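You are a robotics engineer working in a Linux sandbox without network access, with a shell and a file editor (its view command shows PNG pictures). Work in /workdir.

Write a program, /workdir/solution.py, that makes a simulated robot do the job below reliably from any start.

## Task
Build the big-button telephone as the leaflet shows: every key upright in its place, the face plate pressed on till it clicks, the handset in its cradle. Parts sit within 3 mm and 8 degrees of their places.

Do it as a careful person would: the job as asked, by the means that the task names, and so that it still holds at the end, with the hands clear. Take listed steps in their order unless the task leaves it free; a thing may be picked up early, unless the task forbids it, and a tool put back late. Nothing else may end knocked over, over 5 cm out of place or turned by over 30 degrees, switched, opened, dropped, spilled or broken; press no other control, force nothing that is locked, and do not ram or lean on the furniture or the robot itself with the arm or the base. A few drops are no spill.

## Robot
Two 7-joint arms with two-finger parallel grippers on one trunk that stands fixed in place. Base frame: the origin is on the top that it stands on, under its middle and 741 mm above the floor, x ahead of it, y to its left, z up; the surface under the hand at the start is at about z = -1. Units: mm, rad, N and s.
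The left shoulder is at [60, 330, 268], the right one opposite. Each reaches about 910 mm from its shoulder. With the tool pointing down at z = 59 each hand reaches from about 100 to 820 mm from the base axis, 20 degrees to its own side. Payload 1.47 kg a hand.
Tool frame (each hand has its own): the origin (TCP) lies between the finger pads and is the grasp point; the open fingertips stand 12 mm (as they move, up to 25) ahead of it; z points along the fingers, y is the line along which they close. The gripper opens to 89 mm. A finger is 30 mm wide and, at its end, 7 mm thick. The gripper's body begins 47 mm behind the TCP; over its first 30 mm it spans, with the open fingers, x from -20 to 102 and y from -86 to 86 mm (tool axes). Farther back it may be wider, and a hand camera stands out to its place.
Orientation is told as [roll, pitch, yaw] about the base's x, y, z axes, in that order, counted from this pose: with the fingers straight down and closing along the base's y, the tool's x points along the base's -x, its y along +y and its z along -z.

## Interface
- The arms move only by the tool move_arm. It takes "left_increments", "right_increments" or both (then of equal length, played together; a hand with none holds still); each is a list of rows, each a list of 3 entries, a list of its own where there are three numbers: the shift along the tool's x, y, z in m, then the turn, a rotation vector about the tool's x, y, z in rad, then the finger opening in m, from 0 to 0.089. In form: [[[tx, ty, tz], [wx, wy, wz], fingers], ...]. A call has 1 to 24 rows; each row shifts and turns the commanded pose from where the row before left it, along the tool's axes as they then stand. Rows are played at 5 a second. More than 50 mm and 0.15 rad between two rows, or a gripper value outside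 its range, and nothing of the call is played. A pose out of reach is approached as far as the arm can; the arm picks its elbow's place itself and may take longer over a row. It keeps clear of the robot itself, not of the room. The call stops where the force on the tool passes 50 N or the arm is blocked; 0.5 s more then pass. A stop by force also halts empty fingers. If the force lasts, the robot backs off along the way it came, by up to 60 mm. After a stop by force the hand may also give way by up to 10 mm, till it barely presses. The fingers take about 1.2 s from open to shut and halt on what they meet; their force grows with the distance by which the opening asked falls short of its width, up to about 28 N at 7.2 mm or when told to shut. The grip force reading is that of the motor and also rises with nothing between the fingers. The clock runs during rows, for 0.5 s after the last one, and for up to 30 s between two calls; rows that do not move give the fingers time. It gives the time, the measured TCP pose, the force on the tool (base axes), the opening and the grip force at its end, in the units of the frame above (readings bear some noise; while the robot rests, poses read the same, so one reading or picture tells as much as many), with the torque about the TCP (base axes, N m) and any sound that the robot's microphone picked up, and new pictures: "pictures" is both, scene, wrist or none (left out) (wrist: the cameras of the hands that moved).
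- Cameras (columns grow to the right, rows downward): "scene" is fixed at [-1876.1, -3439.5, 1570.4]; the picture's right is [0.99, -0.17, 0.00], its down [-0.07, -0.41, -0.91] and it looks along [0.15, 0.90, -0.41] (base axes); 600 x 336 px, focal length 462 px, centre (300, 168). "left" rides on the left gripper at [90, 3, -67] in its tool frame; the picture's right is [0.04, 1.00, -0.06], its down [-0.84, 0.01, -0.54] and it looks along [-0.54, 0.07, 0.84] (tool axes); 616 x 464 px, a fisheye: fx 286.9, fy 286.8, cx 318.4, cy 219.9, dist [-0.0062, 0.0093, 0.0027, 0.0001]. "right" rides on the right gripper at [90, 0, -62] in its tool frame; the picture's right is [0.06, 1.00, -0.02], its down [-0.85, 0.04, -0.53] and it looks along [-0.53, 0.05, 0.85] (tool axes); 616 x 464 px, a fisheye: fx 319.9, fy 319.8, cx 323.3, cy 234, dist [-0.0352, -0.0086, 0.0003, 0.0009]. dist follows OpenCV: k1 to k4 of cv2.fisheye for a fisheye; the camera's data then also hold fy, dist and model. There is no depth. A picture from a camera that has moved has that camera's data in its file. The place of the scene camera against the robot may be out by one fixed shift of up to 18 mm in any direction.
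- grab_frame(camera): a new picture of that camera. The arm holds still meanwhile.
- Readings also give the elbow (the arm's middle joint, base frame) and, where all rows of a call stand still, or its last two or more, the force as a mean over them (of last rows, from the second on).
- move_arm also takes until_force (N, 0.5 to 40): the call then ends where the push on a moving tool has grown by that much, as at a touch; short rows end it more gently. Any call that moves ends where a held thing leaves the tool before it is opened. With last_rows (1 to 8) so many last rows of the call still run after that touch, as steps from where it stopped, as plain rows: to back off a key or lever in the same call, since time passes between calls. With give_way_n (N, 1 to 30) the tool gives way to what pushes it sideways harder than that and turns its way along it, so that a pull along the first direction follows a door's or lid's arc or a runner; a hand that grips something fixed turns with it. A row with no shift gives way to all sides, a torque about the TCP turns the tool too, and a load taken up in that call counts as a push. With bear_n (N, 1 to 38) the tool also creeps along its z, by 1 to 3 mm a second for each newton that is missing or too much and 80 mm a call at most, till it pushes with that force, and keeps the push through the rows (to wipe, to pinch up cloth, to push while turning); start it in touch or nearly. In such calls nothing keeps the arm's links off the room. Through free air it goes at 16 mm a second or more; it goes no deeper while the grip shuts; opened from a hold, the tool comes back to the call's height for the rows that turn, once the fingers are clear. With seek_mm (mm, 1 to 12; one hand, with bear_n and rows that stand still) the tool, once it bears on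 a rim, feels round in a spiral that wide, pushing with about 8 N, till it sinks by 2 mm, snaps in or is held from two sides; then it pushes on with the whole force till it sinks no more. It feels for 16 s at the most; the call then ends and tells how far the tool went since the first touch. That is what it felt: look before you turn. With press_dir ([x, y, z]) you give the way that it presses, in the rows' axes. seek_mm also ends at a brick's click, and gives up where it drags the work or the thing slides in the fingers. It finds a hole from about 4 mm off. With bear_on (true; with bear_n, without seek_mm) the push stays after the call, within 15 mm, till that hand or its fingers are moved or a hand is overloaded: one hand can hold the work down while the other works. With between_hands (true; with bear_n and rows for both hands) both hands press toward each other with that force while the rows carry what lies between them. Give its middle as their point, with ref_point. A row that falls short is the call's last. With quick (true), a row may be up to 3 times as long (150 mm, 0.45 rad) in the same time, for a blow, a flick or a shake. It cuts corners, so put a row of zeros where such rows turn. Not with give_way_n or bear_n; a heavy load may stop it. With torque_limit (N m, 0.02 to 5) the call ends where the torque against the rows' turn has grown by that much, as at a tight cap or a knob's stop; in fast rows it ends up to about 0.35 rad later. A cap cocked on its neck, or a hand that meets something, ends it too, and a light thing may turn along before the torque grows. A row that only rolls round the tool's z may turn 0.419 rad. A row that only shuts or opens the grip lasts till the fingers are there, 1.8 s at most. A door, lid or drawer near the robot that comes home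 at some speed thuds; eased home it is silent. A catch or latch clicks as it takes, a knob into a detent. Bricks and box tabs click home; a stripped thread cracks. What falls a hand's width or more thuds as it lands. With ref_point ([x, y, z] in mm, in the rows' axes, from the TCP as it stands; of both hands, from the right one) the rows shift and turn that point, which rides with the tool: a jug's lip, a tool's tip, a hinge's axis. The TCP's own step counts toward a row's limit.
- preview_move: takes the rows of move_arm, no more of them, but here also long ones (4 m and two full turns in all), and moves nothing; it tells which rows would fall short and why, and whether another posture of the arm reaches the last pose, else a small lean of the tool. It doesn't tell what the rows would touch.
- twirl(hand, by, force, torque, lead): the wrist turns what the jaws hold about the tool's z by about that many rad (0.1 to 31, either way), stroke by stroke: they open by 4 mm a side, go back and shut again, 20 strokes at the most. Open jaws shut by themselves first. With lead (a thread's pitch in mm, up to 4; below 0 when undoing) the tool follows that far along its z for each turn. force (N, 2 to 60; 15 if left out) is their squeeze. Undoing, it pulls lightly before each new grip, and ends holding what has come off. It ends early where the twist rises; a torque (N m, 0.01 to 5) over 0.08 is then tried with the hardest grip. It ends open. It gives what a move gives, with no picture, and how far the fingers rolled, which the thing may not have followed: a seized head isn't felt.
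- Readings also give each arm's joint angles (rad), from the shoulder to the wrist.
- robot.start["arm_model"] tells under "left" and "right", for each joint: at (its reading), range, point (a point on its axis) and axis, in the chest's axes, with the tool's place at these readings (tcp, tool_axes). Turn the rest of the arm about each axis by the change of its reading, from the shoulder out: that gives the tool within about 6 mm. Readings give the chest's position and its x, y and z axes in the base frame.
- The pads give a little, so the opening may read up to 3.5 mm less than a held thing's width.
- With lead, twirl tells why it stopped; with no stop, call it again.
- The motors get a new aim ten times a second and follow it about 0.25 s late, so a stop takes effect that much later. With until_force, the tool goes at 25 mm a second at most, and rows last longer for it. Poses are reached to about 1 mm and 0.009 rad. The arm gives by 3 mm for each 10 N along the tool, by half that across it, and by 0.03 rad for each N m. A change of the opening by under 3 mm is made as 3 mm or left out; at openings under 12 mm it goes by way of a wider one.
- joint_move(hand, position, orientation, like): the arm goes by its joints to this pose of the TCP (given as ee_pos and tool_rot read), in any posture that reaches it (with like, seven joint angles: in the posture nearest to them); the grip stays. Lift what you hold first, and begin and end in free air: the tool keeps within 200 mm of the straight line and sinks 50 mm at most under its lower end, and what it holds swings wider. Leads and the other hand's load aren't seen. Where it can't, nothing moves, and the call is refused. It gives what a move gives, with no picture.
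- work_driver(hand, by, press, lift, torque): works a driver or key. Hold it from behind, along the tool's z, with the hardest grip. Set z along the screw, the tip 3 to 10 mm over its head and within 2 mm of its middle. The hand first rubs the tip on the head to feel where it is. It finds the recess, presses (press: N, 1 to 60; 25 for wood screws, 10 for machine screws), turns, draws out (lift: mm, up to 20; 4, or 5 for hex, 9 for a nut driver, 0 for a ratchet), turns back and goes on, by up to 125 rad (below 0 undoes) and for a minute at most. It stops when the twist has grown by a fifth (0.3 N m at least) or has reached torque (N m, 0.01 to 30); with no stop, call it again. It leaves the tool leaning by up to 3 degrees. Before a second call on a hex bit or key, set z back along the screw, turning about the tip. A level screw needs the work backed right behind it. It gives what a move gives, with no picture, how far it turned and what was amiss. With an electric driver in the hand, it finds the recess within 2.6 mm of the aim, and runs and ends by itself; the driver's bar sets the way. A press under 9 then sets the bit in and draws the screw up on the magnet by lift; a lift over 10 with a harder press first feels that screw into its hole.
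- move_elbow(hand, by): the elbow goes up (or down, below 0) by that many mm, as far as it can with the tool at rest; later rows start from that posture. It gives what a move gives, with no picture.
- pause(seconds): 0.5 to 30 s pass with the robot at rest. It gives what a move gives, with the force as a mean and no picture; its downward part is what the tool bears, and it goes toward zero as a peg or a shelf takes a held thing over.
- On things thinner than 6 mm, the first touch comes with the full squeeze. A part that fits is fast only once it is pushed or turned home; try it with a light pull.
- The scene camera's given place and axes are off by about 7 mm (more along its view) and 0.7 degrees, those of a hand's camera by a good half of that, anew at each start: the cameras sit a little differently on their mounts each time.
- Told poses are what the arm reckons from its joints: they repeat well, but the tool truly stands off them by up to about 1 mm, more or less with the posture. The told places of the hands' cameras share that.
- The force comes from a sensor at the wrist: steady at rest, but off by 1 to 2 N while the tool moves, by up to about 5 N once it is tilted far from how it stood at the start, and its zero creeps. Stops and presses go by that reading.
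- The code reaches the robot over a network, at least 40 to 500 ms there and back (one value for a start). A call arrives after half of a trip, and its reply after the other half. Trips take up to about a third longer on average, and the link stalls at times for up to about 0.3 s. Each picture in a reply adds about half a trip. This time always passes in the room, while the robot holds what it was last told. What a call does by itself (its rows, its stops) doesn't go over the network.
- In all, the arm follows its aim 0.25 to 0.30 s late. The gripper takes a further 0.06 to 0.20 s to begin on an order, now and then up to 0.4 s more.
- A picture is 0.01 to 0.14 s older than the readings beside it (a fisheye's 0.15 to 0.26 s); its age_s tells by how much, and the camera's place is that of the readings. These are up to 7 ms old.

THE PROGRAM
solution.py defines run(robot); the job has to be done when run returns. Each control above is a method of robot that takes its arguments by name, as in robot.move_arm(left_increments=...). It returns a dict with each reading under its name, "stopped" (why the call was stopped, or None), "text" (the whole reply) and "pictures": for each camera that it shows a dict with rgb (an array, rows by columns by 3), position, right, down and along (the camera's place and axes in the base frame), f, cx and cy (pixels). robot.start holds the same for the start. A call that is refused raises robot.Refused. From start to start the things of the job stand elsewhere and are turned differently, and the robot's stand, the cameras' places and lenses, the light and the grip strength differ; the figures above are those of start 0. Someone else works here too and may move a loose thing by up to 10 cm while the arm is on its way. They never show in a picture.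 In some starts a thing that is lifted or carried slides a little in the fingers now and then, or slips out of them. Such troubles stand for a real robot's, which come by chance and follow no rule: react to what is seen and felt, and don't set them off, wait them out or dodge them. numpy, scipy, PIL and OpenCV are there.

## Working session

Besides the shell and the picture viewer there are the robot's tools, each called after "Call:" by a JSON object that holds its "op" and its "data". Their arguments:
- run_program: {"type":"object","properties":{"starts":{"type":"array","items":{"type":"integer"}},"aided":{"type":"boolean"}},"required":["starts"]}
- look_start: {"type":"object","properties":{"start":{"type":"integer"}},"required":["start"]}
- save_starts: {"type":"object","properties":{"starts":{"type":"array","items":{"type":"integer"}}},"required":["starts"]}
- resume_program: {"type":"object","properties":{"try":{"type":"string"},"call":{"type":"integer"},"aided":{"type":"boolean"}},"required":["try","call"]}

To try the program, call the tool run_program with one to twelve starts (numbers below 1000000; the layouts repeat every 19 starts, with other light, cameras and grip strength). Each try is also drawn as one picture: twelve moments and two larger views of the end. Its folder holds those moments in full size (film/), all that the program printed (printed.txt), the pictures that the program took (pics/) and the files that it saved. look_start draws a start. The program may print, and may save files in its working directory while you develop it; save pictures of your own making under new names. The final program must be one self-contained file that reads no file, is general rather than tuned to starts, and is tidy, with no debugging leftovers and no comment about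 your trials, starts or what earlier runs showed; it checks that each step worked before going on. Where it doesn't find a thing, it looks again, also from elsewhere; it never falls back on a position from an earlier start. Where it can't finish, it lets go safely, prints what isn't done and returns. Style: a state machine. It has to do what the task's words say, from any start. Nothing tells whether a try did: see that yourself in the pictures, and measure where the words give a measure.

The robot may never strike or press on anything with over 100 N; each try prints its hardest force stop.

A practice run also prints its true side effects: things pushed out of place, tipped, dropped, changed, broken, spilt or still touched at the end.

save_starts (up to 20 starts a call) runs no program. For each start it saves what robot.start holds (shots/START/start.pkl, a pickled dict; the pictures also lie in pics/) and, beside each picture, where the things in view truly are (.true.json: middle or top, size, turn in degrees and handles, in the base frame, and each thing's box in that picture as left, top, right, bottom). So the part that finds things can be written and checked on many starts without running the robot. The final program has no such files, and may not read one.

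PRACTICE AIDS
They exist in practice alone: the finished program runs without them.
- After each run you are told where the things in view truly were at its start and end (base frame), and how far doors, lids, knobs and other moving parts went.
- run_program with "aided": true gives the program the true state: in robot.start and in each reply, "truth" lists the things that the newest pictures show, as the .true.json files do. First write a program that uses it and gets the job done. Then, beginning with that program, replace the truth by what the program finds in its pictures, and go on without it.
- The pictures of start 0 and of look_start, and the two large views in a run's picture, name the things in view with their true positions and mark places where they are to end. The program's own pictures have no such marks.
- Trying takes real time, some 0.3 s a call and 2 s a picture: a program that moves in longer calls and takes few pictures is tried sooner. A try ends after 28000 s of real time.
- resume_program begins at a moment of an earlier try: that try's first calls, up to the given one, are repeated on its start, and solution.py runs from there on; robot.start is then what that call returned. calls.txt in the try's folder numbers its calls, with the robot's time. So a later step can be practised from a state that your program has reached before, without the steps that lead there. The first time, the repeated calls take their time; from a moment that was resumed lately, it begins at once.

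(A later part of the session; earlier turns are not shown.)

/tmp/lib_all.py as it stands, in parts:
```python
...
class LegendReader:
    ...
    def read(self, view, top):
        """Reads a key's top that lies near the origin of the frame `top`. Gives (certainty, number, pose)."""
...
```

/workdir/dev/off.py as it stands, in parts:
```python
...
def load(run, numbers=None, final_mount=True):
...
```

```bash
cd /workdir && cat src/45_parts*
```

```text
# --------------------------------------------------------------------------- the parts

class Part:
    """A loose part. Its frame lies in the middle of its underside; the sizes of each kind are for scale 1.

    SEAT is its place in the housing's frame and ENTRY the height over it at which it begins to go in.
    FACE is the height of the edges that it is searched by. TURNS leave it looking as it did. Each of
    its GRIPS gives the tool's yaw, the x and y between the fingertips, and the width between them;
    the fingertips come down to GRIP_LEVEL.
    """

    SIZE = SEAT = ENTRY = FACE = EDGES = GRIPS = GRIP_LEVEL = PRESS = None
    TURNS = (0.0, np.pi)
    RAISED = ()
    LIES_AT = RELEASE = 0.0
    HOVER = (0.0, 0.0, 22.0)
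    CLICKS = False
    CERTAIN, SHOWING = 0.8, 0.55

    def __init__(self, name, scale):
        self.name, self.scale, self.size = name, scale, scale * np.array(self.SIZE)
        self.pose, self.certainty, self.seated = None, 0.0, False

    def forget(self):
        self.pose, self.certainty = None, 0.0

    def edges(self, eye):
        hidden = [Box(*corners).hides(eye, self.EDGES[:, :3], -0.3) for corners in self.RAISED]
        return self.EDGES[~np.any(hidden, axis=0)] if hidden else self.EDGES

    def blocks(self, pose):
        x, y, z = self.SIZE
        body = (-x / 2, -y / 2, 0), (x / 2, y / 2, self.FACE if self.RAISED else z)
        return [Box(*(self.scale * np.array(corners)), pose) for corners in (body, *self.RAISED)]

    def fit(self, pose, views, leeway, reach, axes=np.eye(3), blocks=()):
        """Fits a pose, whose edges may be `reach` mm out, to the views. Gives it with the least share that fits.

        `leeway` tells how far the part may be shifted along the axes and turned about them.
        The told place of each earlier view may be a little out against that of the last.
        """
        models, pivot = [], pose(self.scale * self.FACE * UP)
        for view in views:
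            edges = self.edges(pose.local(view.camera.p) / self.scale)
            models.append(edges[view.sees(pose(self.scale * edges[:, :3]), blocks)])
            if len(models[-1]) < 0.3 * len(edges):
                return pose, 0.0
        cameras, leeway = [view.camera for view in views], np.r_[leeway, [0.3] * 3 * (len(views) - 1)]

        def arrange(unknowns):
            motion = Pose(pivot + axes @ unknowns[:3], turn(axes @ unknowns[3:6])) @ Pose(-pivot)
            earlier = [Pose(camera.p + shift, camera.R) for camera, shift in zip(cameras, unknowns[6:].reshape(-1, 3))]
            return motion @ pose, self.scale, earlier + cameras[-1:]

        sharpness, best = max(view.pixels_per_mm(pivot) for view in views), (pose, 0.0)
        for widest in (reach / 3, reach):
            radii = np.maximum(np.ceil(widest * sharpness * 0.65 ** np.arange(6)), 2)
            unknowns, shares = fit_edges(views, models, arrange, leeway, radii)
            if min(shares) > best[1] + 0.02:
                best = arrange(unknowns)[0], min(shares)
        return best

    def measure(self, views):
        """Where the part lies by two views. A tilt too small to be told from none is taken for none."""
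        pose, share = self.fit(self.pose, views, (5, 5, 6, 0.2, 0.2, 0.1), 6.0)
        trace("free %.2f" % share, pose)  # DEV
        if pose.tilt * self.size.max() < 2.4:
            face = Pose().raised(self.scale * self.FACE)
            level = Pose(pose(face.p), spin(pose.yaw)) @ face.inverse()
            return self.fit(level, views, (5, 5, 6, 1e-5, 1e-5, 0.1), 1.0)
        return pose, share

    def search(self, view, floor):
        """Looks all over a view for this part, lying upright. Gives (pose, certainty), the likeliest first."""
        found, face = [], self.scale * self.FACE
        spacing, radius = max(self.size.max() / 60, 1.3), self.size.max() / 2
        yaws = np.arange(0, 2 * np.pi / len(self.TURNS), 1.5 * spacing / radius)
        plane = Pose().raised(floor + self.LIES_AT + face)
        for pose, _ in find_outlines(view, self.edges(1e3 * UP), plane, yaws, spacing, 4, (self.scale,)):
            pose = pose.raised(-face)
            if view.sees(pose(self.scale * self.edges(1e3 * UP)[:, :3])).mean() > 0.7:
                found.append(self.fit(pose, [view], (10, 10, 4, 0.06, 0.06, 0.2), 3 + self.size[2] / 3))
        return sorted(found, key=lambda entry: -entry[1])


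class Board(Part):
    SIZE, FACE, LIES_AT = (105.9, 51.7, 10.0), 1.7, 7.0
    SEAT, ENTRY, SHOWING = Housing.BOARD_POCKET - 11.4 * UP, 11.4, 0.35
    RAISED = [((-36.4, -16.3, 1.7), (36.4, 16.3, 10.0))]
    GRIPS, GRIP_LEVEL = [(0.0, 0.0, 0.0, 32.6)], 3.2
    EDGES = np.vstack([rectangle_edges(FACE * UP, SIZE, LESS_GREEN, 2.5),
                       rectangle_edges(10.0 * UP, (72.7, 32.7), ANY_CHANGE, 8.0),
                       circle_edges(np.array([45.2, 13.4, 9.8]), 3.8, LESS_BLUE, 10),
                       circle_edges(np.array([-45.2, -13.4, 9.8]), 3.8, LESS_BLUE, 10)])


class Speaker(Part):
    SIZE, FACE = (34.4, 34.4, 11.0), 11.0
    SEAT, ENTRY = Housing.SPEAKER_RING, 3.8
    TURNS = tuple(np.arange(12) * np.pi / 6)
    GRIPS, GRIP_LEVEL = [(yaw, 0.0, 0.0, 34.2) for yaw in TURNS[:6]], 4.5
    PRESS = (0.0, 0.0, FACE), 18.0
    EDGES = np.vstack([circle_edges(FACE * UP, 17.2, DARKER), circle_edges(FACE * UP, 15.2, LIGHTER),
                       circle_edges(FACE * UP, 4.3, DARKER, 16)])


class Display(Part):
    SIZE, FACE = (66.9, 26.8, 17.3), 17.3
    SEAT, ENTRY = Board.SEAT + Board.FACE * UP, 8.3
    GRIPS, GRIP_LEVEL = [(0.0, x, 0.0, 26.8) for x in (0.0, -22.0, 22.0)], 9.5
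    PRESS = (0.0, 0.0, FACE), 13.0
    EDGES = np.vstack([rectangle_edges(FACE * UP, SIZE, DARKER, 2.0),
                       rectangle_edges(FACE * UP, (61.6, 21.2), MORE_BLUE, 2.5)])


class Plate(Part):
    SIZE, FACE, LIES_AT = (121.4, 175.3, 16.2), 3.0, 6.0
    SEAT, ENTRY = np.array([33.7, 0.35, 0.0]), 13.0
    TURNS = (0.0,)
    RAISED = [((-43.0, 21.2, 3.0), (43.0, 34.8, 16.2))]
    GRIPS, GRIP_LEVEL = [(0.0, 0.0, 28.0, 13.6)], 4.8
    PRESS, CLICKS = ((0.0, 28.0, 16.2), 0.0), True
    EDGES = np.vstack([rectangle_edges(FACE * UP, SIZE, ANY_CHANGE),
                       rectangle_edges(np.array([0.0, 54.6, FACE]), (69.0, 28.9), LIGHTER)]
                      + [rectangle_edges(np.array([32.0 * i, 3.6 - 25.0 * j, 3.0]), (27.1, 20.4), LIGHTER, 7.0)
                         for i in (-1, 0, 1) for j in range(4)])


class Handset(Part):
    SIZE, FACE = (46.0, 178.0, 40.0), 34.0
    SEAT, ENTRY = Housing.SPEAKER_RING - 7.7 * UP, 7.7
    GRIPS, GRIP_LEVEL = [(np.pi / 2, 0.0, y, 46.0) for y in (0.0, -20.0, 20.0)], 20.0
    HOVER, CERTAIN = (-70.0, 0.0, 30.0), 0.87
    CORE = np.array([(x, end * y, z) for x in (-21, 21) for end in (-1, 1)
                     for y, z in ((0.5, 38.0), (73.0, 34.0), (87.0, 22.0), (86.0, 2.0))])

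    def edges(self, eye):
        edges = outline_edges(self.CORE, 2.0, eye, ANY_CHANGE, 3.0)
        return edges[(edges[:, 2] > 15) | (abs(edges[:, 1]) > 46)]


LEGENDS = """\
                   |                   |        ..         |          ...      |                   |                   |
       .+++:       |      .:+++:.      |      :++++:.      |         .+++:     |    .:++:++++:     |       :::::.      |
     .:####:       |     :+#####+:     |    .+######+.     |        .+###:     |    .########+     |     .:#####+.     |
    .+#####:       |    .+##+++##+.    |    :###+:+##+     |        :####:     |    .##++++++:     |     :###++##:     |
    .##:+##:       |    :##+. .+##.    |    :##:  :##+.    |       .#####:     |    :##+           |    .+#+. .+#:     |
    .:. +##:       |    .:+:   +##:    |    .::.  .##+.    |      .+#++##:     |    :##:           |    :##:   ..      |
        +##:       |          .+##.    |        ..:##+     |      :##::##:     |    :##+:++:.      |    :##:.::.       |
        +##:       |         .+##+.    |       :+###+.     |     .##: :##:     |    :#######+:     |    +##+####+.     |
        +##:       |        .+##+.     |       :###+:      |    .+#+. :##:     |    :###++###+.    |    +####+###+.    |
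        +##:       |       .+##+:      |       .:++##+     |    :##.  :##:     |    :++:. .+##:    |    +##+..:+##.    |
        +##:       |      :+##+.       |          .+##.    |   .+#+:::+##+:.   |           +##:    |    :##:   +##:    |
        +##:       |     :+##:.        |    :::    +##:    |   :###########:   |     ..    :##:    |    :##:   +##:    |
        +##:       |    .+##:.         |   .+##:  .+##:    |   .++++++####+.   |    +#+.  .+##:    |    :##+. .+##:    |
    ..::+##:::.    |    :###+:++::.    |    :###+++##+.    |    ......+##:.    |    +##+::+##+.    |    .+##+:+##+.    |
    :#########+    |    +#########:    |    .+######+:     |          :##:     |    .+######+:     |     .+######:     |
    .+##+##+##+    |    :+++++++++:    |      :++++:.      |          :++:     |     .:+##++.      |      .++##+:      |
      .. ......    |     ..........    |        ...        |           ..      |       ....        |        ...        |
                   |    :: .::. .::.   |   .::..::..:::.   |    .:::... ...    |    .:.......      |  .:..:.:....::.   |
                   |   .:+.:+:::::..   |   ::.::::..::.    |    ::...::::::    |     :::::.::      |  :+::+:+::::::+.  |
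   .++++++++++:    |   :++::+:+:+.     |   :: ::+:..+::.   |    ::.::++++::    |     ::++:.::      |  .+::+::::::..:.  |
    .:.::.::::.    |   :::::::+:+::.   |   :+:::::..:..    |    :::+:+::+::    |   .::::::::+..    |  .:+:::::+::..:.  |
                   |   :..:.:::..::.   |   .::...:...      |    .:::.:..::.    |   .::.:..::++:    |  ..:.:...:..::.   |
                   |                   |                   |                   |                   |                   |
                   |         .         |                   |                   |                   |        .    .     |
    :+++++++++:    |      ::+++:.      |      .:+++:       |                   |      .:+++:.      |       :+.  :+.    |
    :#########+    |     :######+:     |     :######+      |                   |     .+#####+.     |       +#. .+#.    |
    :+++++++##:    |    .###::+##+.    |    .###+++##:     |        ..         |    .+##+++##:     |      .++. .#+     |
          .+#+.    |    :##+  .+##.    |    :##+. :##+.    |        +#.        |    .##+. :##+.    |     ..#+. :#+     |
          :##:     |    :##+  .+##.    |    +##:   +##.    |      :++#++.      |    :##:  .+##.    |    :++##++###+.   |
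         .##+.     |    .+#+. :##+.    |    +##:   +##:    |      :####+.      |    :##:   +##:    |    +###++###++.   |
         +##:      |     :+##+##+.     |    :##+  .+##:    |      .+###.       |    +##:   +##:    |     .+#. .++.     |
        :##+       |     .+#####+.     |    :###+:+###:    |      .#++#:       |    +##:   +##:    |     .++  .#+      |
       .+##.       |    .+#+:::##+.    |     +#####+##:    |       :..:.       |    +##:   +##:    |     :#+. :#+.     |
       :##+.       |    :##:   +##:    |      :+++:+##:    |                   |    :##:   +##:    |   .+###++###+:    |
       +##:        |    +##:   :##:    |           +##.    |                   |    :##:  .+##.    |   .+##+++##++:    |
      .+##.        |    +##:   +##:    |    .++:  :##+.    |                   |    .##+. .##+.    |    .++. .#+..     |
      .##+.        |    :##+:.:###:    |    .###::+##:     |                   |     +##+:+##:     |    .#+  .#+       |
      :##+         |    .+#######:     |     :######+.     |                   |     .+#####+.     |    :#:  :#:       |
      :##+         |     .:+++++:.     |      :++++:.      |                   |      .++++:.      |    :+.  :+.       |
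       ...         |        ...        |         .         |                   |        ...        |     .    .        |
   .:.........:.   |   .::::. ::. ..   |...:..:......:..:: |                   |        ..         |                   |
  .::::::::::::.   |    :+.+:.+:+.:.   |.::+::::+:.:::..:: |     .. ..  ..     |       .:+:        |     ..........    |
  .+:::.::+:::::   |    :: :: :::::.   |.+::::.:+: .+: .:. |   .:+++++++++:    |       .:+:.       |    :+++++++++:    |
  .:. :::::.::::   |    :+ ::.+.:+:    | :+:+:.::: .:..::. |    ::::::::::.    |        .:.        |    .:::::::::.    |
       .:     .    |    .. .::: .:.    | ::.:...... . .:::.|                   |         .         |                   |
                   |                   |                   |                   |                   |                   |
"""


def legend_picture(number, spacing, half, yaw=0.0):
    """A key's legend on a square grid as that of plane_grid, and where on the grid the key's top is."""
    block, column = divmod(number, 6)
    lines = LEGENDS.splitlines()[23 * block:23 * block + 23][::-1]
    drawn = np.array([[" .:+#".index(mark) / 4 for mark in line[20 * column:20 * column + 19]] for line in lines])
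    x, y, _ = plane_grid(Pose(R=spin(-yaw)), half, half, spacing).astype(np.float32).transpose(2, 0, 1)
    picture = cv2.remap(drawn.astype(np.float32), x / 0.75 + 9, y / 0.75 + 11, cv2.INTER_CUBIC)
    return picture, (abs(x) < 11.0) & (abs(y) < 8.0)


class Key(Part):
    SIZE, FACE = (25.9, 18.9, 13.2), 13.2
    ENTRY = 9.8
    TURNS = (0.0,)
    GRIPS, GRIP_LEVEL = [(0.0, 0.0, 0.0, 19.0), (np.pi / 2, 0.0, 0.0, 26.0)], 7.1
    RELEASE, PRESS = 5.5, ((0.0, 0.0, FACE), 0.0)
    CORE = Box((-10.95, -7.45, 1.8), (10.95, 7.45, 11.1)).corners
    SIGNS = "123456789*0#"

    def __init__(self, number, scale):
        super().__init__(f"key {self.SIGNS[number]}", scale)
        row, column = divmod(number, 3)
        self.number, self.SEAT = number, Housing.KEYPAD + np.r_[Housing.KEY_PITCH * (column - 1, 1.5 - row), 0.8]
        picture = cv2.GaussianBlur(legend_picture(number, 0.1, 9.0)[0], (0, 0), 2)
        rims = cv2.findContours(np.uint8(picture > 0.45), cv2.RETR_LIST, cv2.CHAIN_APPROX_NONE)[0]
        x, y = np.vstack(rims)[::9, 0].T
        slope_y, slope_x = np.gradient(picture)
        inward = np.column_stack([slope_x[y, x], slope_y[y, x], 0 * x])
        bold = norm(inward, axis=1) > 0.048
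        inward /= norm(inward, axis=1, keepdims=True)
        self.legend = np.column_stack([0.1 * x - 9, 0.1 * y - 9, 0 * x + self.FACE, np.cross(UP, inward), inward,
                                       np.tile(LIGHTER, (len(x), 1))])[bold]

    def edges(self, eye):
        return np.vstack([outline_edges(self.CORE, 2.0, eye, LIGHTER, 1.4), self.legend])


class LegendReader:
    """Finds keys in a view and tells them apart by their legends."""

    SPACING, HALF, SHIFTS = 0.75, 13.5, 5
    YAWS = np.radians(np.arange(0, 360, 7.5))

    def __init__(self, scale):
        self.scale = scale
        drawn = [legend_picture(number, self.SPACING, self.HALF, yaw) for number in range(12) for yaw in self.YAWS]
        self.side = len(drawn[0][0])
        self.masks = np.array([mask.ravel() for _, mask in drawn[:len(self.YAWS)]], np.float32)
        bank = np.array([cv2.GaussianBlur(picture, (0, 0), 0.7) for picture, _ in drawn]).reshape(12, *self.masks.shape)
        bank = self.masks * (bank - ((bank * self.masks).sum(2) / self.masks.sum(1))[..., None])
        self.bank = bank / norm(bank, axis=2, keepdims=True)

    def read(self, view, top):
        """Reads a key's top that lies near the origin of the frame `top`. Gives (certainty, number, pose)."""
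        spacing = self.SPACING * self.scale
        half = spacing * (self.side // 2 + self.SHIFTS)
        grey = view.colours(plane_grid(top, half, half, spacing)).min(2)
        patches = np.lib.stride_tricks.sliding_window_view(grey - grey.mean(), (self.side, self.side))
        patches = patches.reshape(-1, self.side ** 2).T
        spread = self.masks @ patches ** 2 - (self.masks @ patches) ** 2 / self.masks.sum(1)[:, None]
        scores = self.bank @ patches / np.sqrt(np.maximum(spread, 0) + 1000)
        number, yaw, shift = np.unravel_index(scores.argmax(), scores.shape)
        y, x = np.array(divmod(shift, 2 * self.SHIFTS + 1)) - self.SHIFTS
        pose = top @ Pose((spacing * x, spacing * y, -self.scale * Key.FACE), spin(self.YAWS[yaw]))
        return float(scores.max()), int(number), pose

    def search(self, view, floor):
        """Reads everything in a view that looks like light print on a dark key."""
        grid = view.grid_on(Pose().raised(floor + self.scale * Key.FACE), self.scale)
        grey = np.maximum(view.colours(grid), 0).mean(2)
        disc = lambda size: cv2.getStructuringElement(cv2.MORPH_ELLIPSE, (size, size))
        ground = cv2.morphologyEx(grey, cv2.MORPH_OPEN, disc(9))
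        likeness = cv2.GaussianBlur(grey - ground, (0, 0), 3.5) / (cv2.dilate(ground, disc(11)) + 10) * view.sees(grid)
        return [self.read(view, Pose(grid[cell])) for cell in peaks_of(likeness, 30, 12) if likeness[cell] > 0.12]
```

```bash
cd /workdir && ls . dev runs 2>/dev/null | head -100; cat dev/build.sh dev/trace.py dev/t_plan.py dev/summ.py dev/ed.py
```

```text
.:
__pycache__
dev
pics
runs
shots
solution.py
src
start0
view

dev:
build.sh
cal5.pkl
dims.py
ed.py
fit0.py
fit1.py
fit2.py
fit3.py
legends.py
log.sh
m.py
mont.py
moves.py
off.py
resume.py
seg.sh
summ.py
t_check.py
t_chk.py
t_depth.py
t_find.py
t_miss.py
t_pair.py
t_plan.py
t_replay.py
trace.py
vis.py
x1.py
x2.py
x3.py
x4.py
x5.py
xlib.py

runs:
002_start1
003_start5
004_start5
006_start5
007_start5
008_start13
008_start7
009_start13
010_start13
011_start13
012_start18
012_start2
012_start5
013_start15
013_start17
013_start4
013_start6
013_start8
013_start9
#!/bin/bash
# usage: build.sh final | dev [extra files]
cd /workdir
mode=$1; shift
if [ "$mode" = final ]; then
  cat src/*.py | grep -v '# DEV$' > solution.py
else
  cat src/*.py dev/trace.py "$@" > solution.py
fi
python3 -m py_compile solution.py && wc -l solution.py


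# DEV-ONLY tracing
import pickle, time, sys, io, base64, zlib
np.set_printoptions(precision=2, suppress=True, linewidth=220)
_N = [0]; _T0 = time.time(); TRUTH = {}; FRESH = {}; CALLS = [0]; STOP_AT = None
TRUE_NAME = dict(zip(["key " + c for c in "123456789*0#"], [n + " keycap" for n in "one two three four five six seven eight nine star zero hash".split()]))
TRUE_NAME.update({"circuit board": "telephone circuit board", "speaker": "speaker capsule", "display": "display module", "face plate": "face plate", "handset": "cordless handset"})
def trace(*a): print("   ", *a)
def _truth(r):
    if r.get("pictures"):
        FRESH.clear()
        for t in r.get("truth") or []: TRUTH[t["name"]] = FRESH[t["name"]] = t
def trace_error(part, pose):
    t = FRESH.get(TRUE_NAME[part.name])
    if not t or "yaw" not in t: return ""
    return "TRUE-est %s yaw %.0f tilt %.0f" % ((t["centre"] - pose(part.size * (0, 0, .5))).round(1), np.degrees(wrap(np.radians(t["yaw"]) - pose.yaw)), t["tilt"])
def trace_move(arm, now, options):
    r = arm.reply; _truth(r); e = arm.pose.p - now[-1].p
    extra = [l for l in r["text"].split("\n") if not l.startswith(("time", "left_", "right_", "chest", "stopped", "left joints", "right joints"))]
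    print("      mv", arm.side[0], "t%.1f" % r["time"], "n%d" % len(now), arm.pose.p, "rot", np.degrees(arm.reading("tool_rot")).round(1), "e", e.round(1), "F", arm.force, "w", arm.width, r[arm.side + "_grip_force"],
          "q", arm.reading("joint angles").round(1), {k: v for k, v in options.items() if k not in ("pictures", "press_dir")} or "", r["stopped"] or "", extra or "")
def trace_view(v):
    r = v.arm.reply; _truth(r)
    d = dict(picture={k: x for k, x in r["pictures"][v.arm.side].items() if k != "rgb"}, png=cv2.imencode(".png", np.asarray(r["pictures"][v.arm.side]["rgb"]))[1], side=v.arm.side,
             tool=(v.tool.p, v.tool.R), width=v.opening, mount=(v.arm.mount_error.p, v.arm.mount_error.R), truth=dict(TRUTH), time=r["time"])
    pickle.dump(d, open("w%03d.pkl" % _N[0], "wb")); v.number = _N[0]; print("      view", _N[0], trace_rest(v.arm)); _N[0] += 1
    return v
REST = False
def trace_rest(arm):
    if not REST: return ""
    r = arm.robot.pause(seconds=0.5)
    return "rest %s %s" % (np.subtract(r[arm.side + "_ee_pos"], arm.reading("ee_pos")), np.degrees(np.subtract(r[arm.side + "_tool_rot"], arm.reading("tool_rot"))))
def _p(P): return None if P is None else (P.p.tolist(), P.R.tolist())
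def snapshot(b, state):
    B = b.bench; g = b.grasp
    return dict(state=state.value, arm=b.arms.index(b.arm), arms=[(_p(a.aim), a.opening, _p(a.mount_error), _p(a.camera_in_tool), a.shoulder.tolist()) for a in b.arms],
                housing=(_p(B.housing.pose), float(B.housing.scale)), leaflet=(_p(B.fixtures[-1].pose), B.fixtures[-1].half.tolist()),
                parts=[(_p(p.pose), float(p.certainty), p.seated) for p in B.parts], part=B.parts.index(b.part) if b.part else None, holding=bool(b.holding), target=_p(b.target),
                grasp=g and (_p(g.held), float(g.width), float(g.opening)), last_seen=None if b.last_seen is None else b.last_seen.tolist())
def restore(b, d):
    P = lambda x: None if x is None else Pose(*x); B = b.bench
    for a, (aim, o, m, c, s) in zip(b.arms, d["arms"]): a.aim, a.opening, a.mount_error, a.camera_in_tool = P(aim), o, P(m), P(c)
    b.robot.start["pictures"] = {}
    b.arm = b.arms[d["arm"]]; B.housing = Housing(P(d["housing"][0]), d["housing"][1]); B.lay_out()
    h = np.array(d["leaflet"][1]); B.fixtures.append(Box(-h, h, P(d["leaflet"][0])))
    for p, (pose, c, s) in zip(B.parts, d["parts"]): p.pose, p.certainty, p.seated = P(pose), c, s
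    b.part = None if d["part"] is None else B.parts[d["part"]]; b.holding = d["holding"]; b.target = P(d["target"])
    b.last_seen = None if d["last_seen"] is None else np.array(d["last_seen"])
    if d["grasp"] and b.part: b.grasp = Grasp(b.arm, b.part, P(d["grasp"][0]), *d["grasp"][1:])
    return State(d["state"])
def trace_state(b, state):
    t = max(a.reply["time"] for a in b.arms)
    print("##", state.value, b.part.name if b.part else "", "t%.1f cpu %.0f real %.0f" % (t, time.process_time(), time.time() - _T0))
    if b.bench.parts: open("states.txt", "a").write(repr((t, snapshot(b, state))) + "\n")
    return HOOK(b, state)
def fake_start(robot):
    pic = dict(rgb=np.zeros((4, 4, 3)), f=1, cx=0, cy=0, dist=[0] * 4, right=[1, 0, 0], down=[0, 1, 0], along=[0, 0, 1], position=[0, 0, 0])
    robot.start["pictures"] = dict(left=pic, right=pic)
    robot.start.setdefault("arm_model", {s: dict(point=[0, [60, y, 0]]) for s, y in (("left", 330), ("right", -330))})
def HOOK(b, state): return state
def run(robot):
    _truth(robot.start)
    sys.stdout = open("log.txt", "w")
    try: MAIN(robot)
    except Exception:
        import traceback; traceback.print_exc(file=sys.stdout); print("CRASH", traceback.format_exc()[-300:], file=sys.__stdout__)
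    finally:
        pickle.dump(dict(truth=TRUTH), open("end.pkl", "wb")); sys.stdout.flush(); sys.stdout = sys.__stdout__
def MAIN(robot): Builder(robot).run()
"""grasps for every part at its true start pose"""
import sys; sys.path.insert(0, "/workdir/dev")
from off import *
for run in sys.argv[1:]:
    S = steps(run); B, _ = bench_of(S[0]["snap"]); T = pickle.load(open(f"/workdir/runs/{run}/w008.pkl", "rb"))["truth"]
    T = {**pickle.load(open(f"/workdir/runs/{run}/end.pkl", "rb"))["truth"], **T}
    arms = [FakeArm("left"), FakeArm("right")]
    for a, s in zip(arms, S[0]["snap"]["arms"]): a.twist_now = lambda: 0.0; a.camera_in_tool = Pose(*s[3])
    for p in B.parts: p.pose = true_pose(T[TRUE_NAME[p.name]]).raised(-p.size[2] / 2)
    P = Planner(B)
    for p in B.parts:
        G = P.grasps(p, arms, arms[0])
        if not G or G[0].lean > .1: print(run, p.name, p.pose, [(g.arm.side[0], round(g.lean * np.sign(g.tool_for(p.pose).R[2, 0]), 2), int(np.degrees(g.arm.twist(g.tool_for(p.pose)))), len(list(P.viewpoints(g)))) for g in G[:8]].__repr__().replace("np.float64", ""))
        p.seated = True
"""summ.py RUNGLOB : one compact block a run"""
import sys; sys.path.insert(0, "/workdir/dev")
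from off import *
short = lambda n: n[-1] if n.startswith("key") else n[:4]
for d in sorted(glob.glob("/workdir/runs/" + sys.argv[1])):
    run = os.path.basename(d); text = open(d + "/log.txt").read()
    S = steps(run) if os.path.exists(d + "/states.txt") else []
    last = re.findall(r"## .*", text)[-1]
    print("==", run, last[3:], "| felt", " ".join("%.1f" % float(x) for x in re.findall(r"deck felt (\S+)", text)), "| cal", *re.findall(r"(?:CAL|leaflet) (\S+)", text), "| previews", text.count("preview"),
          "| seeks", "".join(short(s["name"]) + " " for s in S if "after seek" in "".join(s["lines"])), "| aside", *[short(s["name"]) for s in S if s["state"] == "set_aside"])
    odd = []
    for s in S:
        L = "\n".join(s["lines"])
        for m in re.finditer(r"hold (\S+) d \[(.*?)\] deg \[(.*?)\]", L):
            dd, a = np.array(m[2].split(), float), np.array(m[3].split(), float)
            if float(m[1]) < .68 or norm(dd) > 2.2 or abs(a).max() > 4: odd.append("%s hold %s %s %.0f" % (short(s["name"]), m[1], dd.round(1), a[1]))
        for m in re.finditer(r"    (pick|inspect|refit|check) (\d\S+)", L):
            if float(m[2]) < (.45 if m[1] == "check" and s["name"][0] == "c" else .68): odd.append("%s %s %s" % (short(s["name"]), m[1], m[2]))
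    if odd: print("    odd:", "; ".join(odd))
    for l in text.splitlines():
        if re.match(r"[a-zA-Z]", l) and not l.startswith("Not done"): print("    !", l[:150])
    for m in set(re.findall(r"heard: ([^']*)", text)) - {"snap"}: print("    heard", m)
    if os.path.exists(d + "/end.pkl") and S:
        T = pickle.load(open(d + "/end.pkl", "rb"))["truth"]
        if "Not done" in text: print("    NOT DONE")
        elif "telephone base" in T:
            B, _ = bench_of(S[-1]["snap"]); worst = []
            for p in B.parts:
                t = T.get(TRUE_NAME[p.name])
                if t: 
                    e = B.seat(p).local(np.array(t["centre"])) - p.size * (0, 0, .5); yaw = min(abs(wrap(np.radians(t["yaw"]) - B.housing.pose.yaw - y)) for y in p.TURNS) * (len(p.TURNS) < 3)
                    if norm(e) > 1.8 or t["tilt"] > 2 or yaw > .04: worst.append("%s %s t%d y%.0f" % (short(p.name), e.round(1), t["tilt"], np.degrees(yaw)))
            if worst: print("    end:", "; ".join(worst))
import glob
def sub(f, a, b):
    f = glob.glob(f"/workdir/src/{f}*.py")[0] if not f.endswith(".py") else f
    s = open(f).read(); assert s.count(a) == 1, (f, s.count(a), a); open(f, "w").write(s.replace(a, b, 1))
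def between(f, a, b, new):
    """replaces from the start of a up to the start of b"""
    f = glob.glob(f"/workdir/src/{f}*.py")[0] if not f.endswith(".py") else f
    s = open(f).read(); i = s.index(a); j = s.index(b, i + 1) if b else len(s); open(f, "w").write(s[:i] + new + s[j:])
```

```bash
cd /workdir; cat dev/off.py; cat dev/resume.py; cat dev/m.py; ls shots | head -30; ls runs/013_start8 | head -20
```

```text
"""offline loading of the library and saved views"""
import glob, pickle, os, sys, time
_src = "".join(open(f).read() for f in sorted(glob.glob("/workdir/src/*.py")))
open("/tmp/lib_all.py", "w").write(_src)
exec(compile(_src, "/tmp/lib_all.py", "exec"))
np.set_printoptions(precision=2, suppress=True, linewidth=220)
def trace(*a): print("   ", *a)
def trace_view(v): return v
class FakeArm(Arm):
    def __init__(self, side):
        self.side = side; self.mount_error = Pose(); self.outward = 1 if side == "left" else -1
        self.shoulder = np.array([60., 330 * self.outward, 268.])
    pose = None; width = None
def load(run, numbers=None, final_mount=True):
    if not os.path.isdir(run): run = glob.glob(f"/workdir/runs/{run}")[0]
    arms = {s: FakeArm(s) for s in ("left", "right")}; views = {}
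    for f in sorted(glob.glob(run + "/w*.pkl")):
        n = int(f[-7:-4]); d = pickle.load(open(f, "rb")); a = arms[d["side"]]
        a.mount_error = Pose(*d["mount"])
        if numbers is not None and n not in numbers: continue
        pic = dict(d["picture"], rgb=cv2.imdecode(d["png"], 1))
        a.reply = {"pictures": {a.side: pic}}; a.pose = Pose(*d["tool"]); a.width = d["width"]
        v = View(a); v.truth = d["truth"]; v.raw = pic["rgb"]; v.number = n; v.time = d["time"]; views[n] = v
        a.camera_in_tool = a.pose.inverse() @ v.told
    return views
def save(name, rgb): cv2.imwrite("/workdir/view/" + name, np.clip(rgb, 0, 255).astype(np.uint8)[..., ::-1] if rgb.ndim == 3 else np.clip(rgb, 0, 255).astype(np.uint8))
def tile(ims, cols, labels=None):
    h = max(i.shape[0] for i in ims); w = max(i.shape[1] for i in ims); rows = -(-len(ims) // cols)
    out = np.zeros((rows * h, cols * w, 3), np.uint8)
    for k, i in enumerate(ims):
        i = np.ascontiguousarray(np.clip(i if i.ndim == 3 else np.dstack([i] * 3), 0, 255).astype(np.uint8))
        if labels is not None: cv2.putText(i, str(labels[k]), (3, 14), 0, .5, (255, 60, 60), 1, cv2.LINE_AA)
        out[k // cols * h:k // cols * h + i.shape[0], k % cols * w:k % cols * w + i.shape[1]] = i
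    return out
def crop(v, point, half, zoom, marks=()):
    c = v.project(np.array(point, float)); M = np.array([[zoom, 0, zoom * (half - c[0])], [0, zoom, zoom * (half - c[1])]])
    im = cv2.warpAffine(v.raw, M, (int(2 * half * zoom),) * 2, flags=cv2.INTER_CUBIC)
    for k, pts in enumerate(marks):
        for p in v.project(np.asarray(pts, float).reshape(-1, 3)) @ M[:, :2].T + M[:, 2]:
            cv2.circle(im, tuple((p * 16).astype(int).tolist()), 16, [(255, 0, 0), (255, 255, 0), (0, 255, 255), (255, 0, 255)][k % 4], -1, cv2.LINE_AA, 4)
    return im
def true_pose(t): return Pose(t["centre"], spin(np.radians(t["yaw"])))
def ruled(v, P, hx, hy, sp, s=1.0, gain=1.0, every=10):
    """rectified picture in frame P (y up) with nominal-scale ticks"""
    im = np.ascontiguousarray(np.clip(v.colours(plane_grid(P, hx * s, hy * s, sp * s))[::-1] * gain, 0, 255).astype(np.uint8))
    h, w = im.shape[:2]
    for x in range(-int(hx // every) * every, int(hx) + 1, every):
        for y in range(-int(hy // every) * every, int(hy) + 1, every):
            cv2.circle(im, (int(round((w - 1) / 2 + x / sp)), int(round((h - 1) / 2 - y / sp))), 2 if x % 50 == 0 and y % 50 == 0 else 1, (255, 255, 0) if x == 0 or y == 0 else (255, 0, 0), -1)
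    return im
TRUE_NAME = dict(zip(["key " + c for c in "123456789*0#"], [n + " keycap" for n in "one two three four five six seven eight nine star zero hash".split()]))
TRUE_NAME.update({"circuit board": "telephone circuit board", "speaker": "speaker capsule", "display": "display module", "face plate": "face plate", "handset": "cordless handset"})
def steps(run):
    """list of dict(state, name, snap, views, lines)"""
    d = glob.glob(f"/workdir/runs/{run}")[0]; out = []
    snaps = [eval(l.replace("np.float64", "").replace("np.True_", "True").replace("np.False_", "False"))[1] for l in open(d + "/states.txt")]; cur = None
    for l in open(d + "/log.txt"):
        if l.startswith("## ") and not l.startswith("## survey"):
            w = l.split(); cur = dict(state=w[1], name=" ".join(w[2:-5]), snap=snaps[len(out)], views=[], lines=[]); out.append(cur)
        elif cur is not None:
            if l.startswith("      view"): cur["views"].append(int(l.split()[1]))
            cur["lines"].append(l.rstrip())
    return out
_benches = {}
def bench_of(snap):
    s = snap["housing"][1]
    if s not in _benches:
        B = _benches[s] = Bench([FakeArm("left"), FakeArm("right")]); B.housing = Housing(Pose(), s); B.lay_out()
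        h = np.array(snap["leaflet"][1]); B.fixtures.append(Box(-h, h, Pose(*snap["leaflet"][0])))
    B = _benches[s]; B.housing.pose = Pose(*snap["housing"][0])
    for p, (pose, c, seated) in zip(B.parts, snap["parts"]): p.pose, p.certainty, p.seated = pose and Pose(*pose), c, seated
    return B, (B.parts[snap["part"]] if snap["part"] is not None else None)
#!/usr/bin/env python3
"""resume.py RUN 'state part' [occurrence] [extra.py] : builds a dev solution that resumes there; prints the call number"""
import sys, re, subprocess
run, what = sys.argv[1:3]; occ = int(sys.argv[3]) if len(sys.argv) > 3 else 0; extra = sys.argv[4:]
d = f"/workdir/runs/{run}/"
lines = [l for l in open(d + "log.txt") if l.startswith("## ") and not l.startswith("## survey")]
snaps = open(d + "states.txt").read().splitlines()
i = [k for k, l in enumerate(lines) if l.startswith("## " + what + " t")][occ]
t, snap = eval(snaps[i].replace("np.float64", ""))
calls = [l for l in open(d + "calls.txt")]
open("/tmp/resume_main.py", "w").write(f"\nSNAP = {snap!r}\ndef MAIN(robot):\n    fake_start(robot)\n    b = Builder(robot); b.run(restore(b, SNAP))\n")
subprocess.run(["/workdir/dev/build.sh", "dev", "/tmp/resume_main.py"] + extra)
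print(lines[i].strip()); print("".join(l[:90].rstrip() + "\n" for l in calls if any(abs(float(x) - t) < .16 for x in re.findall(r"\d+\.\d+", l[:40])[:1])))
import sys; sys.path.insert(0, "/workdir/dev")
from off import *
run = sys.argv[1]; nums = [int(a) for s in sys.argv[2].split(",") for a in (range(int(s.split("-")[0]), int(s.split("-")[1]) + 1) if "-" in s else [s])]
sc = float(sys.argv[3]) if len(sys.argv) > 3 else 1; cols = int(sys.argv[4]) if len(sys.argv) > 4 else 3
V = load(run, nums); nums = [n for n in nums if n in V]
save("m.png", tile([cv2.resize(V[n].raw, None, fx=sc, fy=sc, interpolation=cv2.INTER_AREA if sc < 1 else cv2.INTER_CUBIC) for n in nums], cols, nums))
0
1
10
1005
11
12
13
14
15
16
17
18
19
2
20
21
24
27
3
4
43
46
5
6
62
65
7
8
9
calls.txt
end.pkl
film
film.png
log.txt
pics
printed.txt
solution.py
states.txt
w000.pkl
w001.pkl
w002.pkl
w003.pkl
w004.pkl
w005.pkl
w006.pkl
w007.pkl
w008.pkl
w009.pkl
w010.pkl
```

```bash
cd /workdir && python3 - <<'E'
import json,glob
import numpy as np
for s in range(19):
    T={}
    for f in glob.glob(f"shots/{s}/**/*.true.json",recursive=True):
        d=json.load(open(f))
        d=d if isinstance(d,list) else d.get("things",d)
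        for t in d: T[t["name"]]=t
    out=[]
    for n,t in T.items():
        c=t.get("centre") or t.get("middle")
        if c is None: continue
        if not any(k in n for k in("keycap","speaker","display","circuit","plate","handset")): continue
        c=np.array(c)
        if np.hypot(*c[:2])<150 or np.hypot(c[0]-60,abs(c[1])-330)<170: out.append(f"{n.split()[0]}({c[0]:.0f},{c[1]:.0f}) y{t.get('yaw',0):.0f}")
    print(s,len([n for n in T if 'keycap' in n]),out)
E
grep -n "key 9" runs/013_start8/log.txt | head -8; grep "preview" runs/013_start8/log.txt | sort | uniq -c | cut -c1-420 | head
```

```text
0 12 []
1 12 ['one(179,-285) y88', 'seven(102,-174) y29', 'star(217,-380) y-125']
2 12 []
3 12 ['four(199,-335) y116', 'zero(162,-244) y-99']
4 12 ['five(195,-301) y67', 'eight(202,-251) y2', 'star(204,-367) y17', 'zero(78,-173) y-171']
5 9 ['hash(132,-225) y81']
6 12 ['three(226,-317) y-153', 'four(199,-258) y42', 'hash(136,-272) y-99']
7 12 []
8 10 ['star(217,-282) y-31', 'hash(163,-220) y111']
9 12 ['four(88,-193) y-160']
10 12 []
11 12 ['zero(192,-393) y120', 'hash(184,-318) y-135']
12 12 ['four(169,-290) y-90', 'hash(129,-236) y157']
13 12 ['speaker(213,-321) y-26', 'four(210,-382) y-149']
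14 12 ['star(221,-373) y42']
15 12 ['seven(167,-217) y69', 'zero(67,-124) y-18']
16 12 ['four(203,-366) y4', 'hash(188,-316) y-161']
17 12 ['three(211,-312) y129', 'seven(114,-191) y-161', 'nine(78,32) y78']
18 12 ['nine(125,15) y27', 'zero(-20,-216) y20']
199:    note key 9 (84.3, -44.4, 3.3) yaw 110.5 tilt 0.4 0.97
745:## inspect key 9 t823.5 cpu 47 real 991
746:key 9, inspect: out of reach
747:## inspect key 9 t823.5 cpu 47 real 991
748:## search key 9 t823.5 cpu 47 real 991
751:    note key 9 (81.9, -43.7, 1.5) yaw 111.1 tilt 0.7 0.94
752:## inspect key 9 t827.4 cpu 47 real 995
753:key 9, inspect: out of reach
      1     preview left hand would fall short: row 10 (row 10: joint 1 at its end (1 is at the shoulder); short by 11.0 mm and 0.017 rad; another posture of the arm reaches the last pose)
      1     preview left hand would fall short: row 10 (row 10: joint 1 at its end (1 is at the shoulder); short by 14.0 mm and 0.017 rad; another posture of the arm reaches the last pose)
      1     preview left hand would fall short: row 11 (row 11: joint 1 at its end (1 is at the shoulder); short by 14.0 mm and 0.017 rad; another posture of the arm reaches the last pose)
      1     preview left hand would fall short: row 12 (row 12: joint 1 at its end (1 is at the shoulder); short by 10.0 mm and 0.017 rad; another posture of the arm reaches the last pose)
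      1     preview left hand would fall short: row 2 (row 2: joint 1 at its end (1 is at the shoulder); short by 11.0 mm and 0.017 rad; another posture of the arm reaches the last pose)
      1     preview left hand would fall short: row 9 (row 9: joint 1 at its end (1 is at the shoulder); short by 16.0 mm and 0.035 rad; another posture of the arm reaches the last pose)
      1     preview right hand would fall short: row 11 (row 11: joint 1 at its end (1 is at the shoulder); short by 17.0 mm and 0.017 rad; another posture of the arm reaches the last pose)
      1     preview right hand would fall short: row 3 (row 3: joint 1 at its end (1 is at the shoulder); short by 18.0 mm and 0.035 rad; another posture of the arm reaches the last pose)
      1     preview right hand would fall short: row 5, 6, 7 (row 5: joint 1 at its end (1 is at the shoulder); short by 12.0 mm and 0.017 rad; another posture of the arm reaches the last pose)
```

```bash
cd /workdir && sed -n 745,760p runs/013_start8/log.txt | cut -c1-260; python3 - <<'E'
import pickle,numpy as np
np.set_printoptions(precision=3,suppress=True,linewidth=200)
d=pickle.load(open("shots/8/start.pkl","rb"))
for s in ("left","right"):
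    m=d["arm_model"][s]
    for k,v in m.items(): print(s,k,np.array(v).tolist())
print(d["chest position"],d["chest axes"])
E
ls runs/013_start8/film
```

```text
## inspect key 9 t823.5 cpu 47 real 991
key 9, inspect: out of reach
## inspect key 9 t823.5 cpu 47 real 991
## search key 9 t823.5 cpu 47 real 991
      mv r t827.4 n11 [149.1   4.2 140.9] rot [-0.2 20.  50.7] e [-0.1  0.3 -0.4] F [ 0.   0.2 -0.3] w 88.9 0.0 q [ 2.9 -1.2 -1.4  2.2 -0.8  1.6 -2. ]   
      view 90 
    note key 9 (81.9, -43.7, 1.5) yaw 111.1 tilt 0.7 0.94
## inspect key 9 t827.4 cpu 47 real 995
key 9, inspect: out of reach
## inspect key 9 t827.4 cpu 47 real 995
## search key 9 t827.4 cpu 47 real 995
      mv r t830.2 n4 [149.2   4.3 140.9] rot [-0.2 20.  50.7] e [ 0.3  0.5 -0.4] F [ 0.   0.3 -0.3] w 88.9 0.1 q [ 2.9 -1.2 -1.4  2.2 -0.8  1.6 -2. ]   
      view 91 
    note key 9 (81.8, -43.7, 1.3) yaw 110.8 tilt 0.9 0.94
## inspect key 9 t830.2 cpu 47 real 998
key 9, inspect: out of reach
left at [0.429, 0.07069, 0.21642, 1.69541, -0.01536, 1.37741, -2.49338]
left range [[-3.05433, 3.05433], [-2.02458, 2.05949], [-3.05433, 3.05433], [-0.05236, 3.15905], [-3.05433, 3.05433], [-1.65806, 3.10669], [-3.05433, 3.05433]]
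left point [[60.0, 330.0, 0.0], [60.0, 330.0, 0.0], [78.8, 321.4, 292.3], [120.6, 289.9, 288.7], [401.2, 79.0, 298.9], [401.2, 79.0, 298.9], [461.8, 33.2, 201.8]]
left axis [[0.0, 0.0, -1.0], [0.4159, 0.9094, 0.0], [-0.0642, 0.0293, -0.9975], [0.601, 0.7991, -0.0152], [-0.7825, 0.5922, 0.1923], [0.6034, 0.7974, -0.0001], [0.0002, 0.0, 1.0]]
left slides [False, False, False, False, False, False, False]
left tcp [461.8, 33.2, 52.0]
left tool_axes [[-1.0, -0.0004, 0.0002], [-0.0004, 1.0, 0.0], [-0.0002, 0.0, -1.0]]
right at [-1.14424, -0.28222, 0.78662, 2.14902, 0.21223, 1.20183, 2.68641]
right range [[-3.05433, 3.05433], [-2.02458, 2.05949], [-3.05433, 3.05433], [-0.05236, 3.15905], [-3.05433, 3.05433], [-1.65806, 3.10669], [-3.05433, 3.05433]]
right point [[60.0, -330.0, 0.0], [60.0, -330.0, 0.0], [26.3, -255.7, 281.4], [74.8, -272.8, 291.8], [393.4, -410.6, 239.0], [393.4, -410.6, 239.0], [461.7, -444.1, 142.1]]
right axis [[0.0, 0.0, 1.0], [0.9104, 0.4137, 0.0], [-0.1152, 0.2535, 0.9605], [0.3617, 0.9112, -0.1971], [0.8377, -0.4104, -0.3603], [0.4397, 0.8981, -0.0007], [0.0, -0.0008, -1.0]]
right slides [False, False, False, False, False, False, False]
right tcp [461.7, -444.3, -7.7]
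right tool_axes [[-1.0, 0.0001, 0.0], [0.0001, 1.0, -0.0008], [0.0, -0.0008, -1.0]]
[0.0, -0.1, 268.0] [[1.0, 0.0, 0.0], [0.0, 1.0, 0.0], [0.0, 0.0, 1.0]]
00_0s.png
01_36s.png
02_74s.png
03_103s.png
04_150s.png
05_212s.png
06_298s.png
07_409s.png
08_563s.png
09_659s.png
10_771s.png
11_858s.png
```

```bash
cd /workdir && python3 - <<'E'
import re,glob,numpy as np
np.set_printoptions(precision=1,suppress=True,linewidth=200)
for f in sorted(glob.glob("runs/01[23]*/log.txt")):
    for s in "lr":
        Q=np.array([[float(x) for x in m.replace("-"," -").split()] for m in re.findall(r"mv %s .* q \[(.*?)\]"%s,open(f).read())])
        if len(Q)>30: print(f[5:17],s,len(Q),Q.min(0),Q.max(0))
E
grep -n "mv r" runs/013_start8/log.txt | awk 'NR%9==0' | sed -E 's/.*t([0-9.]+) n[0-9]+ (\[[^]]*\]) rot (\[[^]]*\]).* q (\[[^]]*\]).*/\1 \2 \3 \4/' | head -48
```

```text
012_start18/ l 177 [-1.3 -1.1 -1.4  1.  -1.4  0.4 -2.9] [1.5 1.1 2.3 3.1 0.7 1.8 2.5]
012_start18/ r 158 [ 0.3 -1.6 -1.8  1.1 -1.3  0.4 -2.5] [ 3.   1.  -0.1  3.   0.4  2.4  2.7]
012_start2/l l 279 [-0.1 -1.  -1.1  1.1 -0.6  0.4 -3.1] [1.8 1.  0.6 3.  0.5 1.7 2.5]
012_start2/l r 66 [ 0.5 -1.5 -1.3  1.3 -0.9  0.6 -3.1] [ 2.3  1.  -0.4  2.6  1.   2.3  2.2]
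012_start5/l l 171 [-3.1 -1.3 -1.7  1.7 -1.3  0.5 -3.1] [2.1 1.3 2.8 2.9 0.7 2.  2.5]
012_start5/l r 202 [ 0.6 -1.7 -2.1  1.4 -1.6  0.4 -2.6] [ 3.1  0.7 -0.   2.9  0.8  2.5  2.5]
013_start15/ l 326 [-0.2 -1.2 -2.1  1.3 -1.6  0.2 -3. ] [2.8 1.  0.4 3.  1.  1.9 2.9]
013_start15/ r 58 [ 0.5 -0.8 -1.2  1.1 -0.4  0.8 -3.1] [ 2.   1.1 -0.2  2.6  1.   1.6  2.1]
013_start17/ r 66 [ 0.2 -1.1 -1.2  1.5 -0.7  0.7 -3.1] [ 2.2  0.9 -0.1  2.9  0.8  1.7  0.7]
013_start4/l l 231 [ 0.2 -1.  -1.4  0.8 -0.6  0.4 -3.1] [2.3 1.1 0.3 2.8 0.8 1.7 1.9]
013_start4/l r 172 [ 0.6 -1.3 -2.2  1.4 -1.1  0.4 -3.1] [ 2.3  0.8 -0.4  3.   1.   1.9  2.5]
013_start6/l r 66 [ 0.2 -1.  -1.3  1.4 -0.7  0.5 -3.1] [ 2.1  0.7 -0.1  2.9  0.6  1.7  0.9]
013_start8/l l 146 [ 0.3 -1.5 -2.2  1.1 -0.9  0.4 -2.7] [2.9 1.1 0.2 2.7 0.7 2.3 0.9]
013_start8/l r 192 [-0.6 -1.5 -2.1  1.3 -1.3  0.4 -3. ] [3.1 0.7 0.3 3.1 0.2 2.2 2.4]
013_start9/l l 307 [-0.2 -1.2 -1.8  0.8 -1.2  0.4 -3. ] [2.  1.1 0.4 3.  0.6 1.9 2.6]
013_start9/l r 78 [ 0.6 -1.4 -2.9  1.5 -0.9  0.6 -2.9] [ 3.1  0.8 -0.4  2.5  1.   2.1  1.9]
66.3 [333.  103.8  51. ] [  0.    0.  174.3] [ 1.1  0.4 -0.1  2.1  0.1  0.7  1.1]
100.2 [331.6 102.5  75.6] [ -0.1   0.  174.1] [ 1.1  0.3 -0.1  2.1  0.   0.7  1.1]
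121.8 [283.2 144.7  43.5] [  0.   -0.1 174.2] [ 1.2  0.4 -0.   2.   0.   0.7  1.2]
141.5 [389.4  36.7  39.8] [ -0.2  -0.1 174.5] [ 0.9  0.4 -0.1  2.2  0.1  0.6  0.9]
161.5 [389.3  36.8  76.1] [ 0.   0.2 84.3] [ 1.1  0.3 -0.2  2.1  0.1  0.7  2.4]
229.4 [519.9 -52.8 141. ] [ 0.1 19.9  5.6] [ 2.8 -1.  -1.8  1.4 -0.7  1.6 -2.3]
293.3 [ 329.3 -460.2  330.4] [  0.2   0.  -45.7] [-0.  -0.7 -0.3  2.3 -0.2  1.5 -2.6]
343.9 [389.4  37.8  81.5] [ -0.1   0.  -95.5] [ 0.6  0.3  0.2  2.1 -0.1  0.7 -0.6]
361.3 [388.   34.7  74. ] [ -0.3  -0.4 -95.5] [ 0.6  0.3  0.3  2.1 -0.1  0.7 -0.6]
384.6 [341.8  73.1  82.4] [  0.2 -10.2  -5.8] [ 0.8  0.3  0.2  2.2 -0.4  0.6 -1.8]
401.8 [342.7  72.3  64.8] [-0.1 -0.1 -5.6] [ 0.7  0.3  0.3  2.1 -0.2  0.7 -2. ]
421.6 [473.5  49.5  37.8] [  0.1   0.3 -66.6] [ 0.7  0.6  0.1  1.9 -0.1  0.7 -1.2]
445.9 [268.9 -84.9  59.4] [  0.7   0.9 174.5] [ 1.  -0.1 -0.1  2.8 -0.1  0.5  1. ]
462.0 [340.8  41.7  64.7] [ -0.1  -0.4 174.6] [ 1.1  0.3 -0.2  2.2  0.1  0.6  1. ]
478.5 [336.4  35.6  79. ] [  0.6  -0.3 174.5] [ 1.1  0.2 -0.2  2.3  0.   0.7  1. ]
747.1 [295.7  76.6  79.7] [ -0.1  -0.2 174.3] [ 3.1 -0.6 -2.   2.2 -0.7  0.9  1.6]
762.4 [295.   76.2  78.1] [  0.2  -0.2 174.3] [ 3.  -0.6 -1.9  2.2 -0.8  0.9  1.7]
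783.2 [397.1 -15.3  82.9] [ -0.2   0.6 161.3] [ 2.7 -0.6 -1.9  2.2 -0.8  0.9  1.6]
805.9 [290.2  45.4  76. ] [  0.1 -10.3  -5.4] [ 2.8 -1.  -1.6  2.3 -1.3  1.2 -1.1]
821.8 [291.3  42.1  79.1] [-0.6  0.2 -5.6] [ 2.8 -1.1 -1.6  2.2 -1.2  1.2 -1.2]
846.2 [149.1   3.5 141.7] [-0.2 20.  51.2] [ 2.9 -1.2 -1.4  2.2 -0.8  1.6 -2. ]
```

```bash
cd /workdir && python3 dev/m.py 013_start8 90 1.4 1
```

```text
(no output)
```

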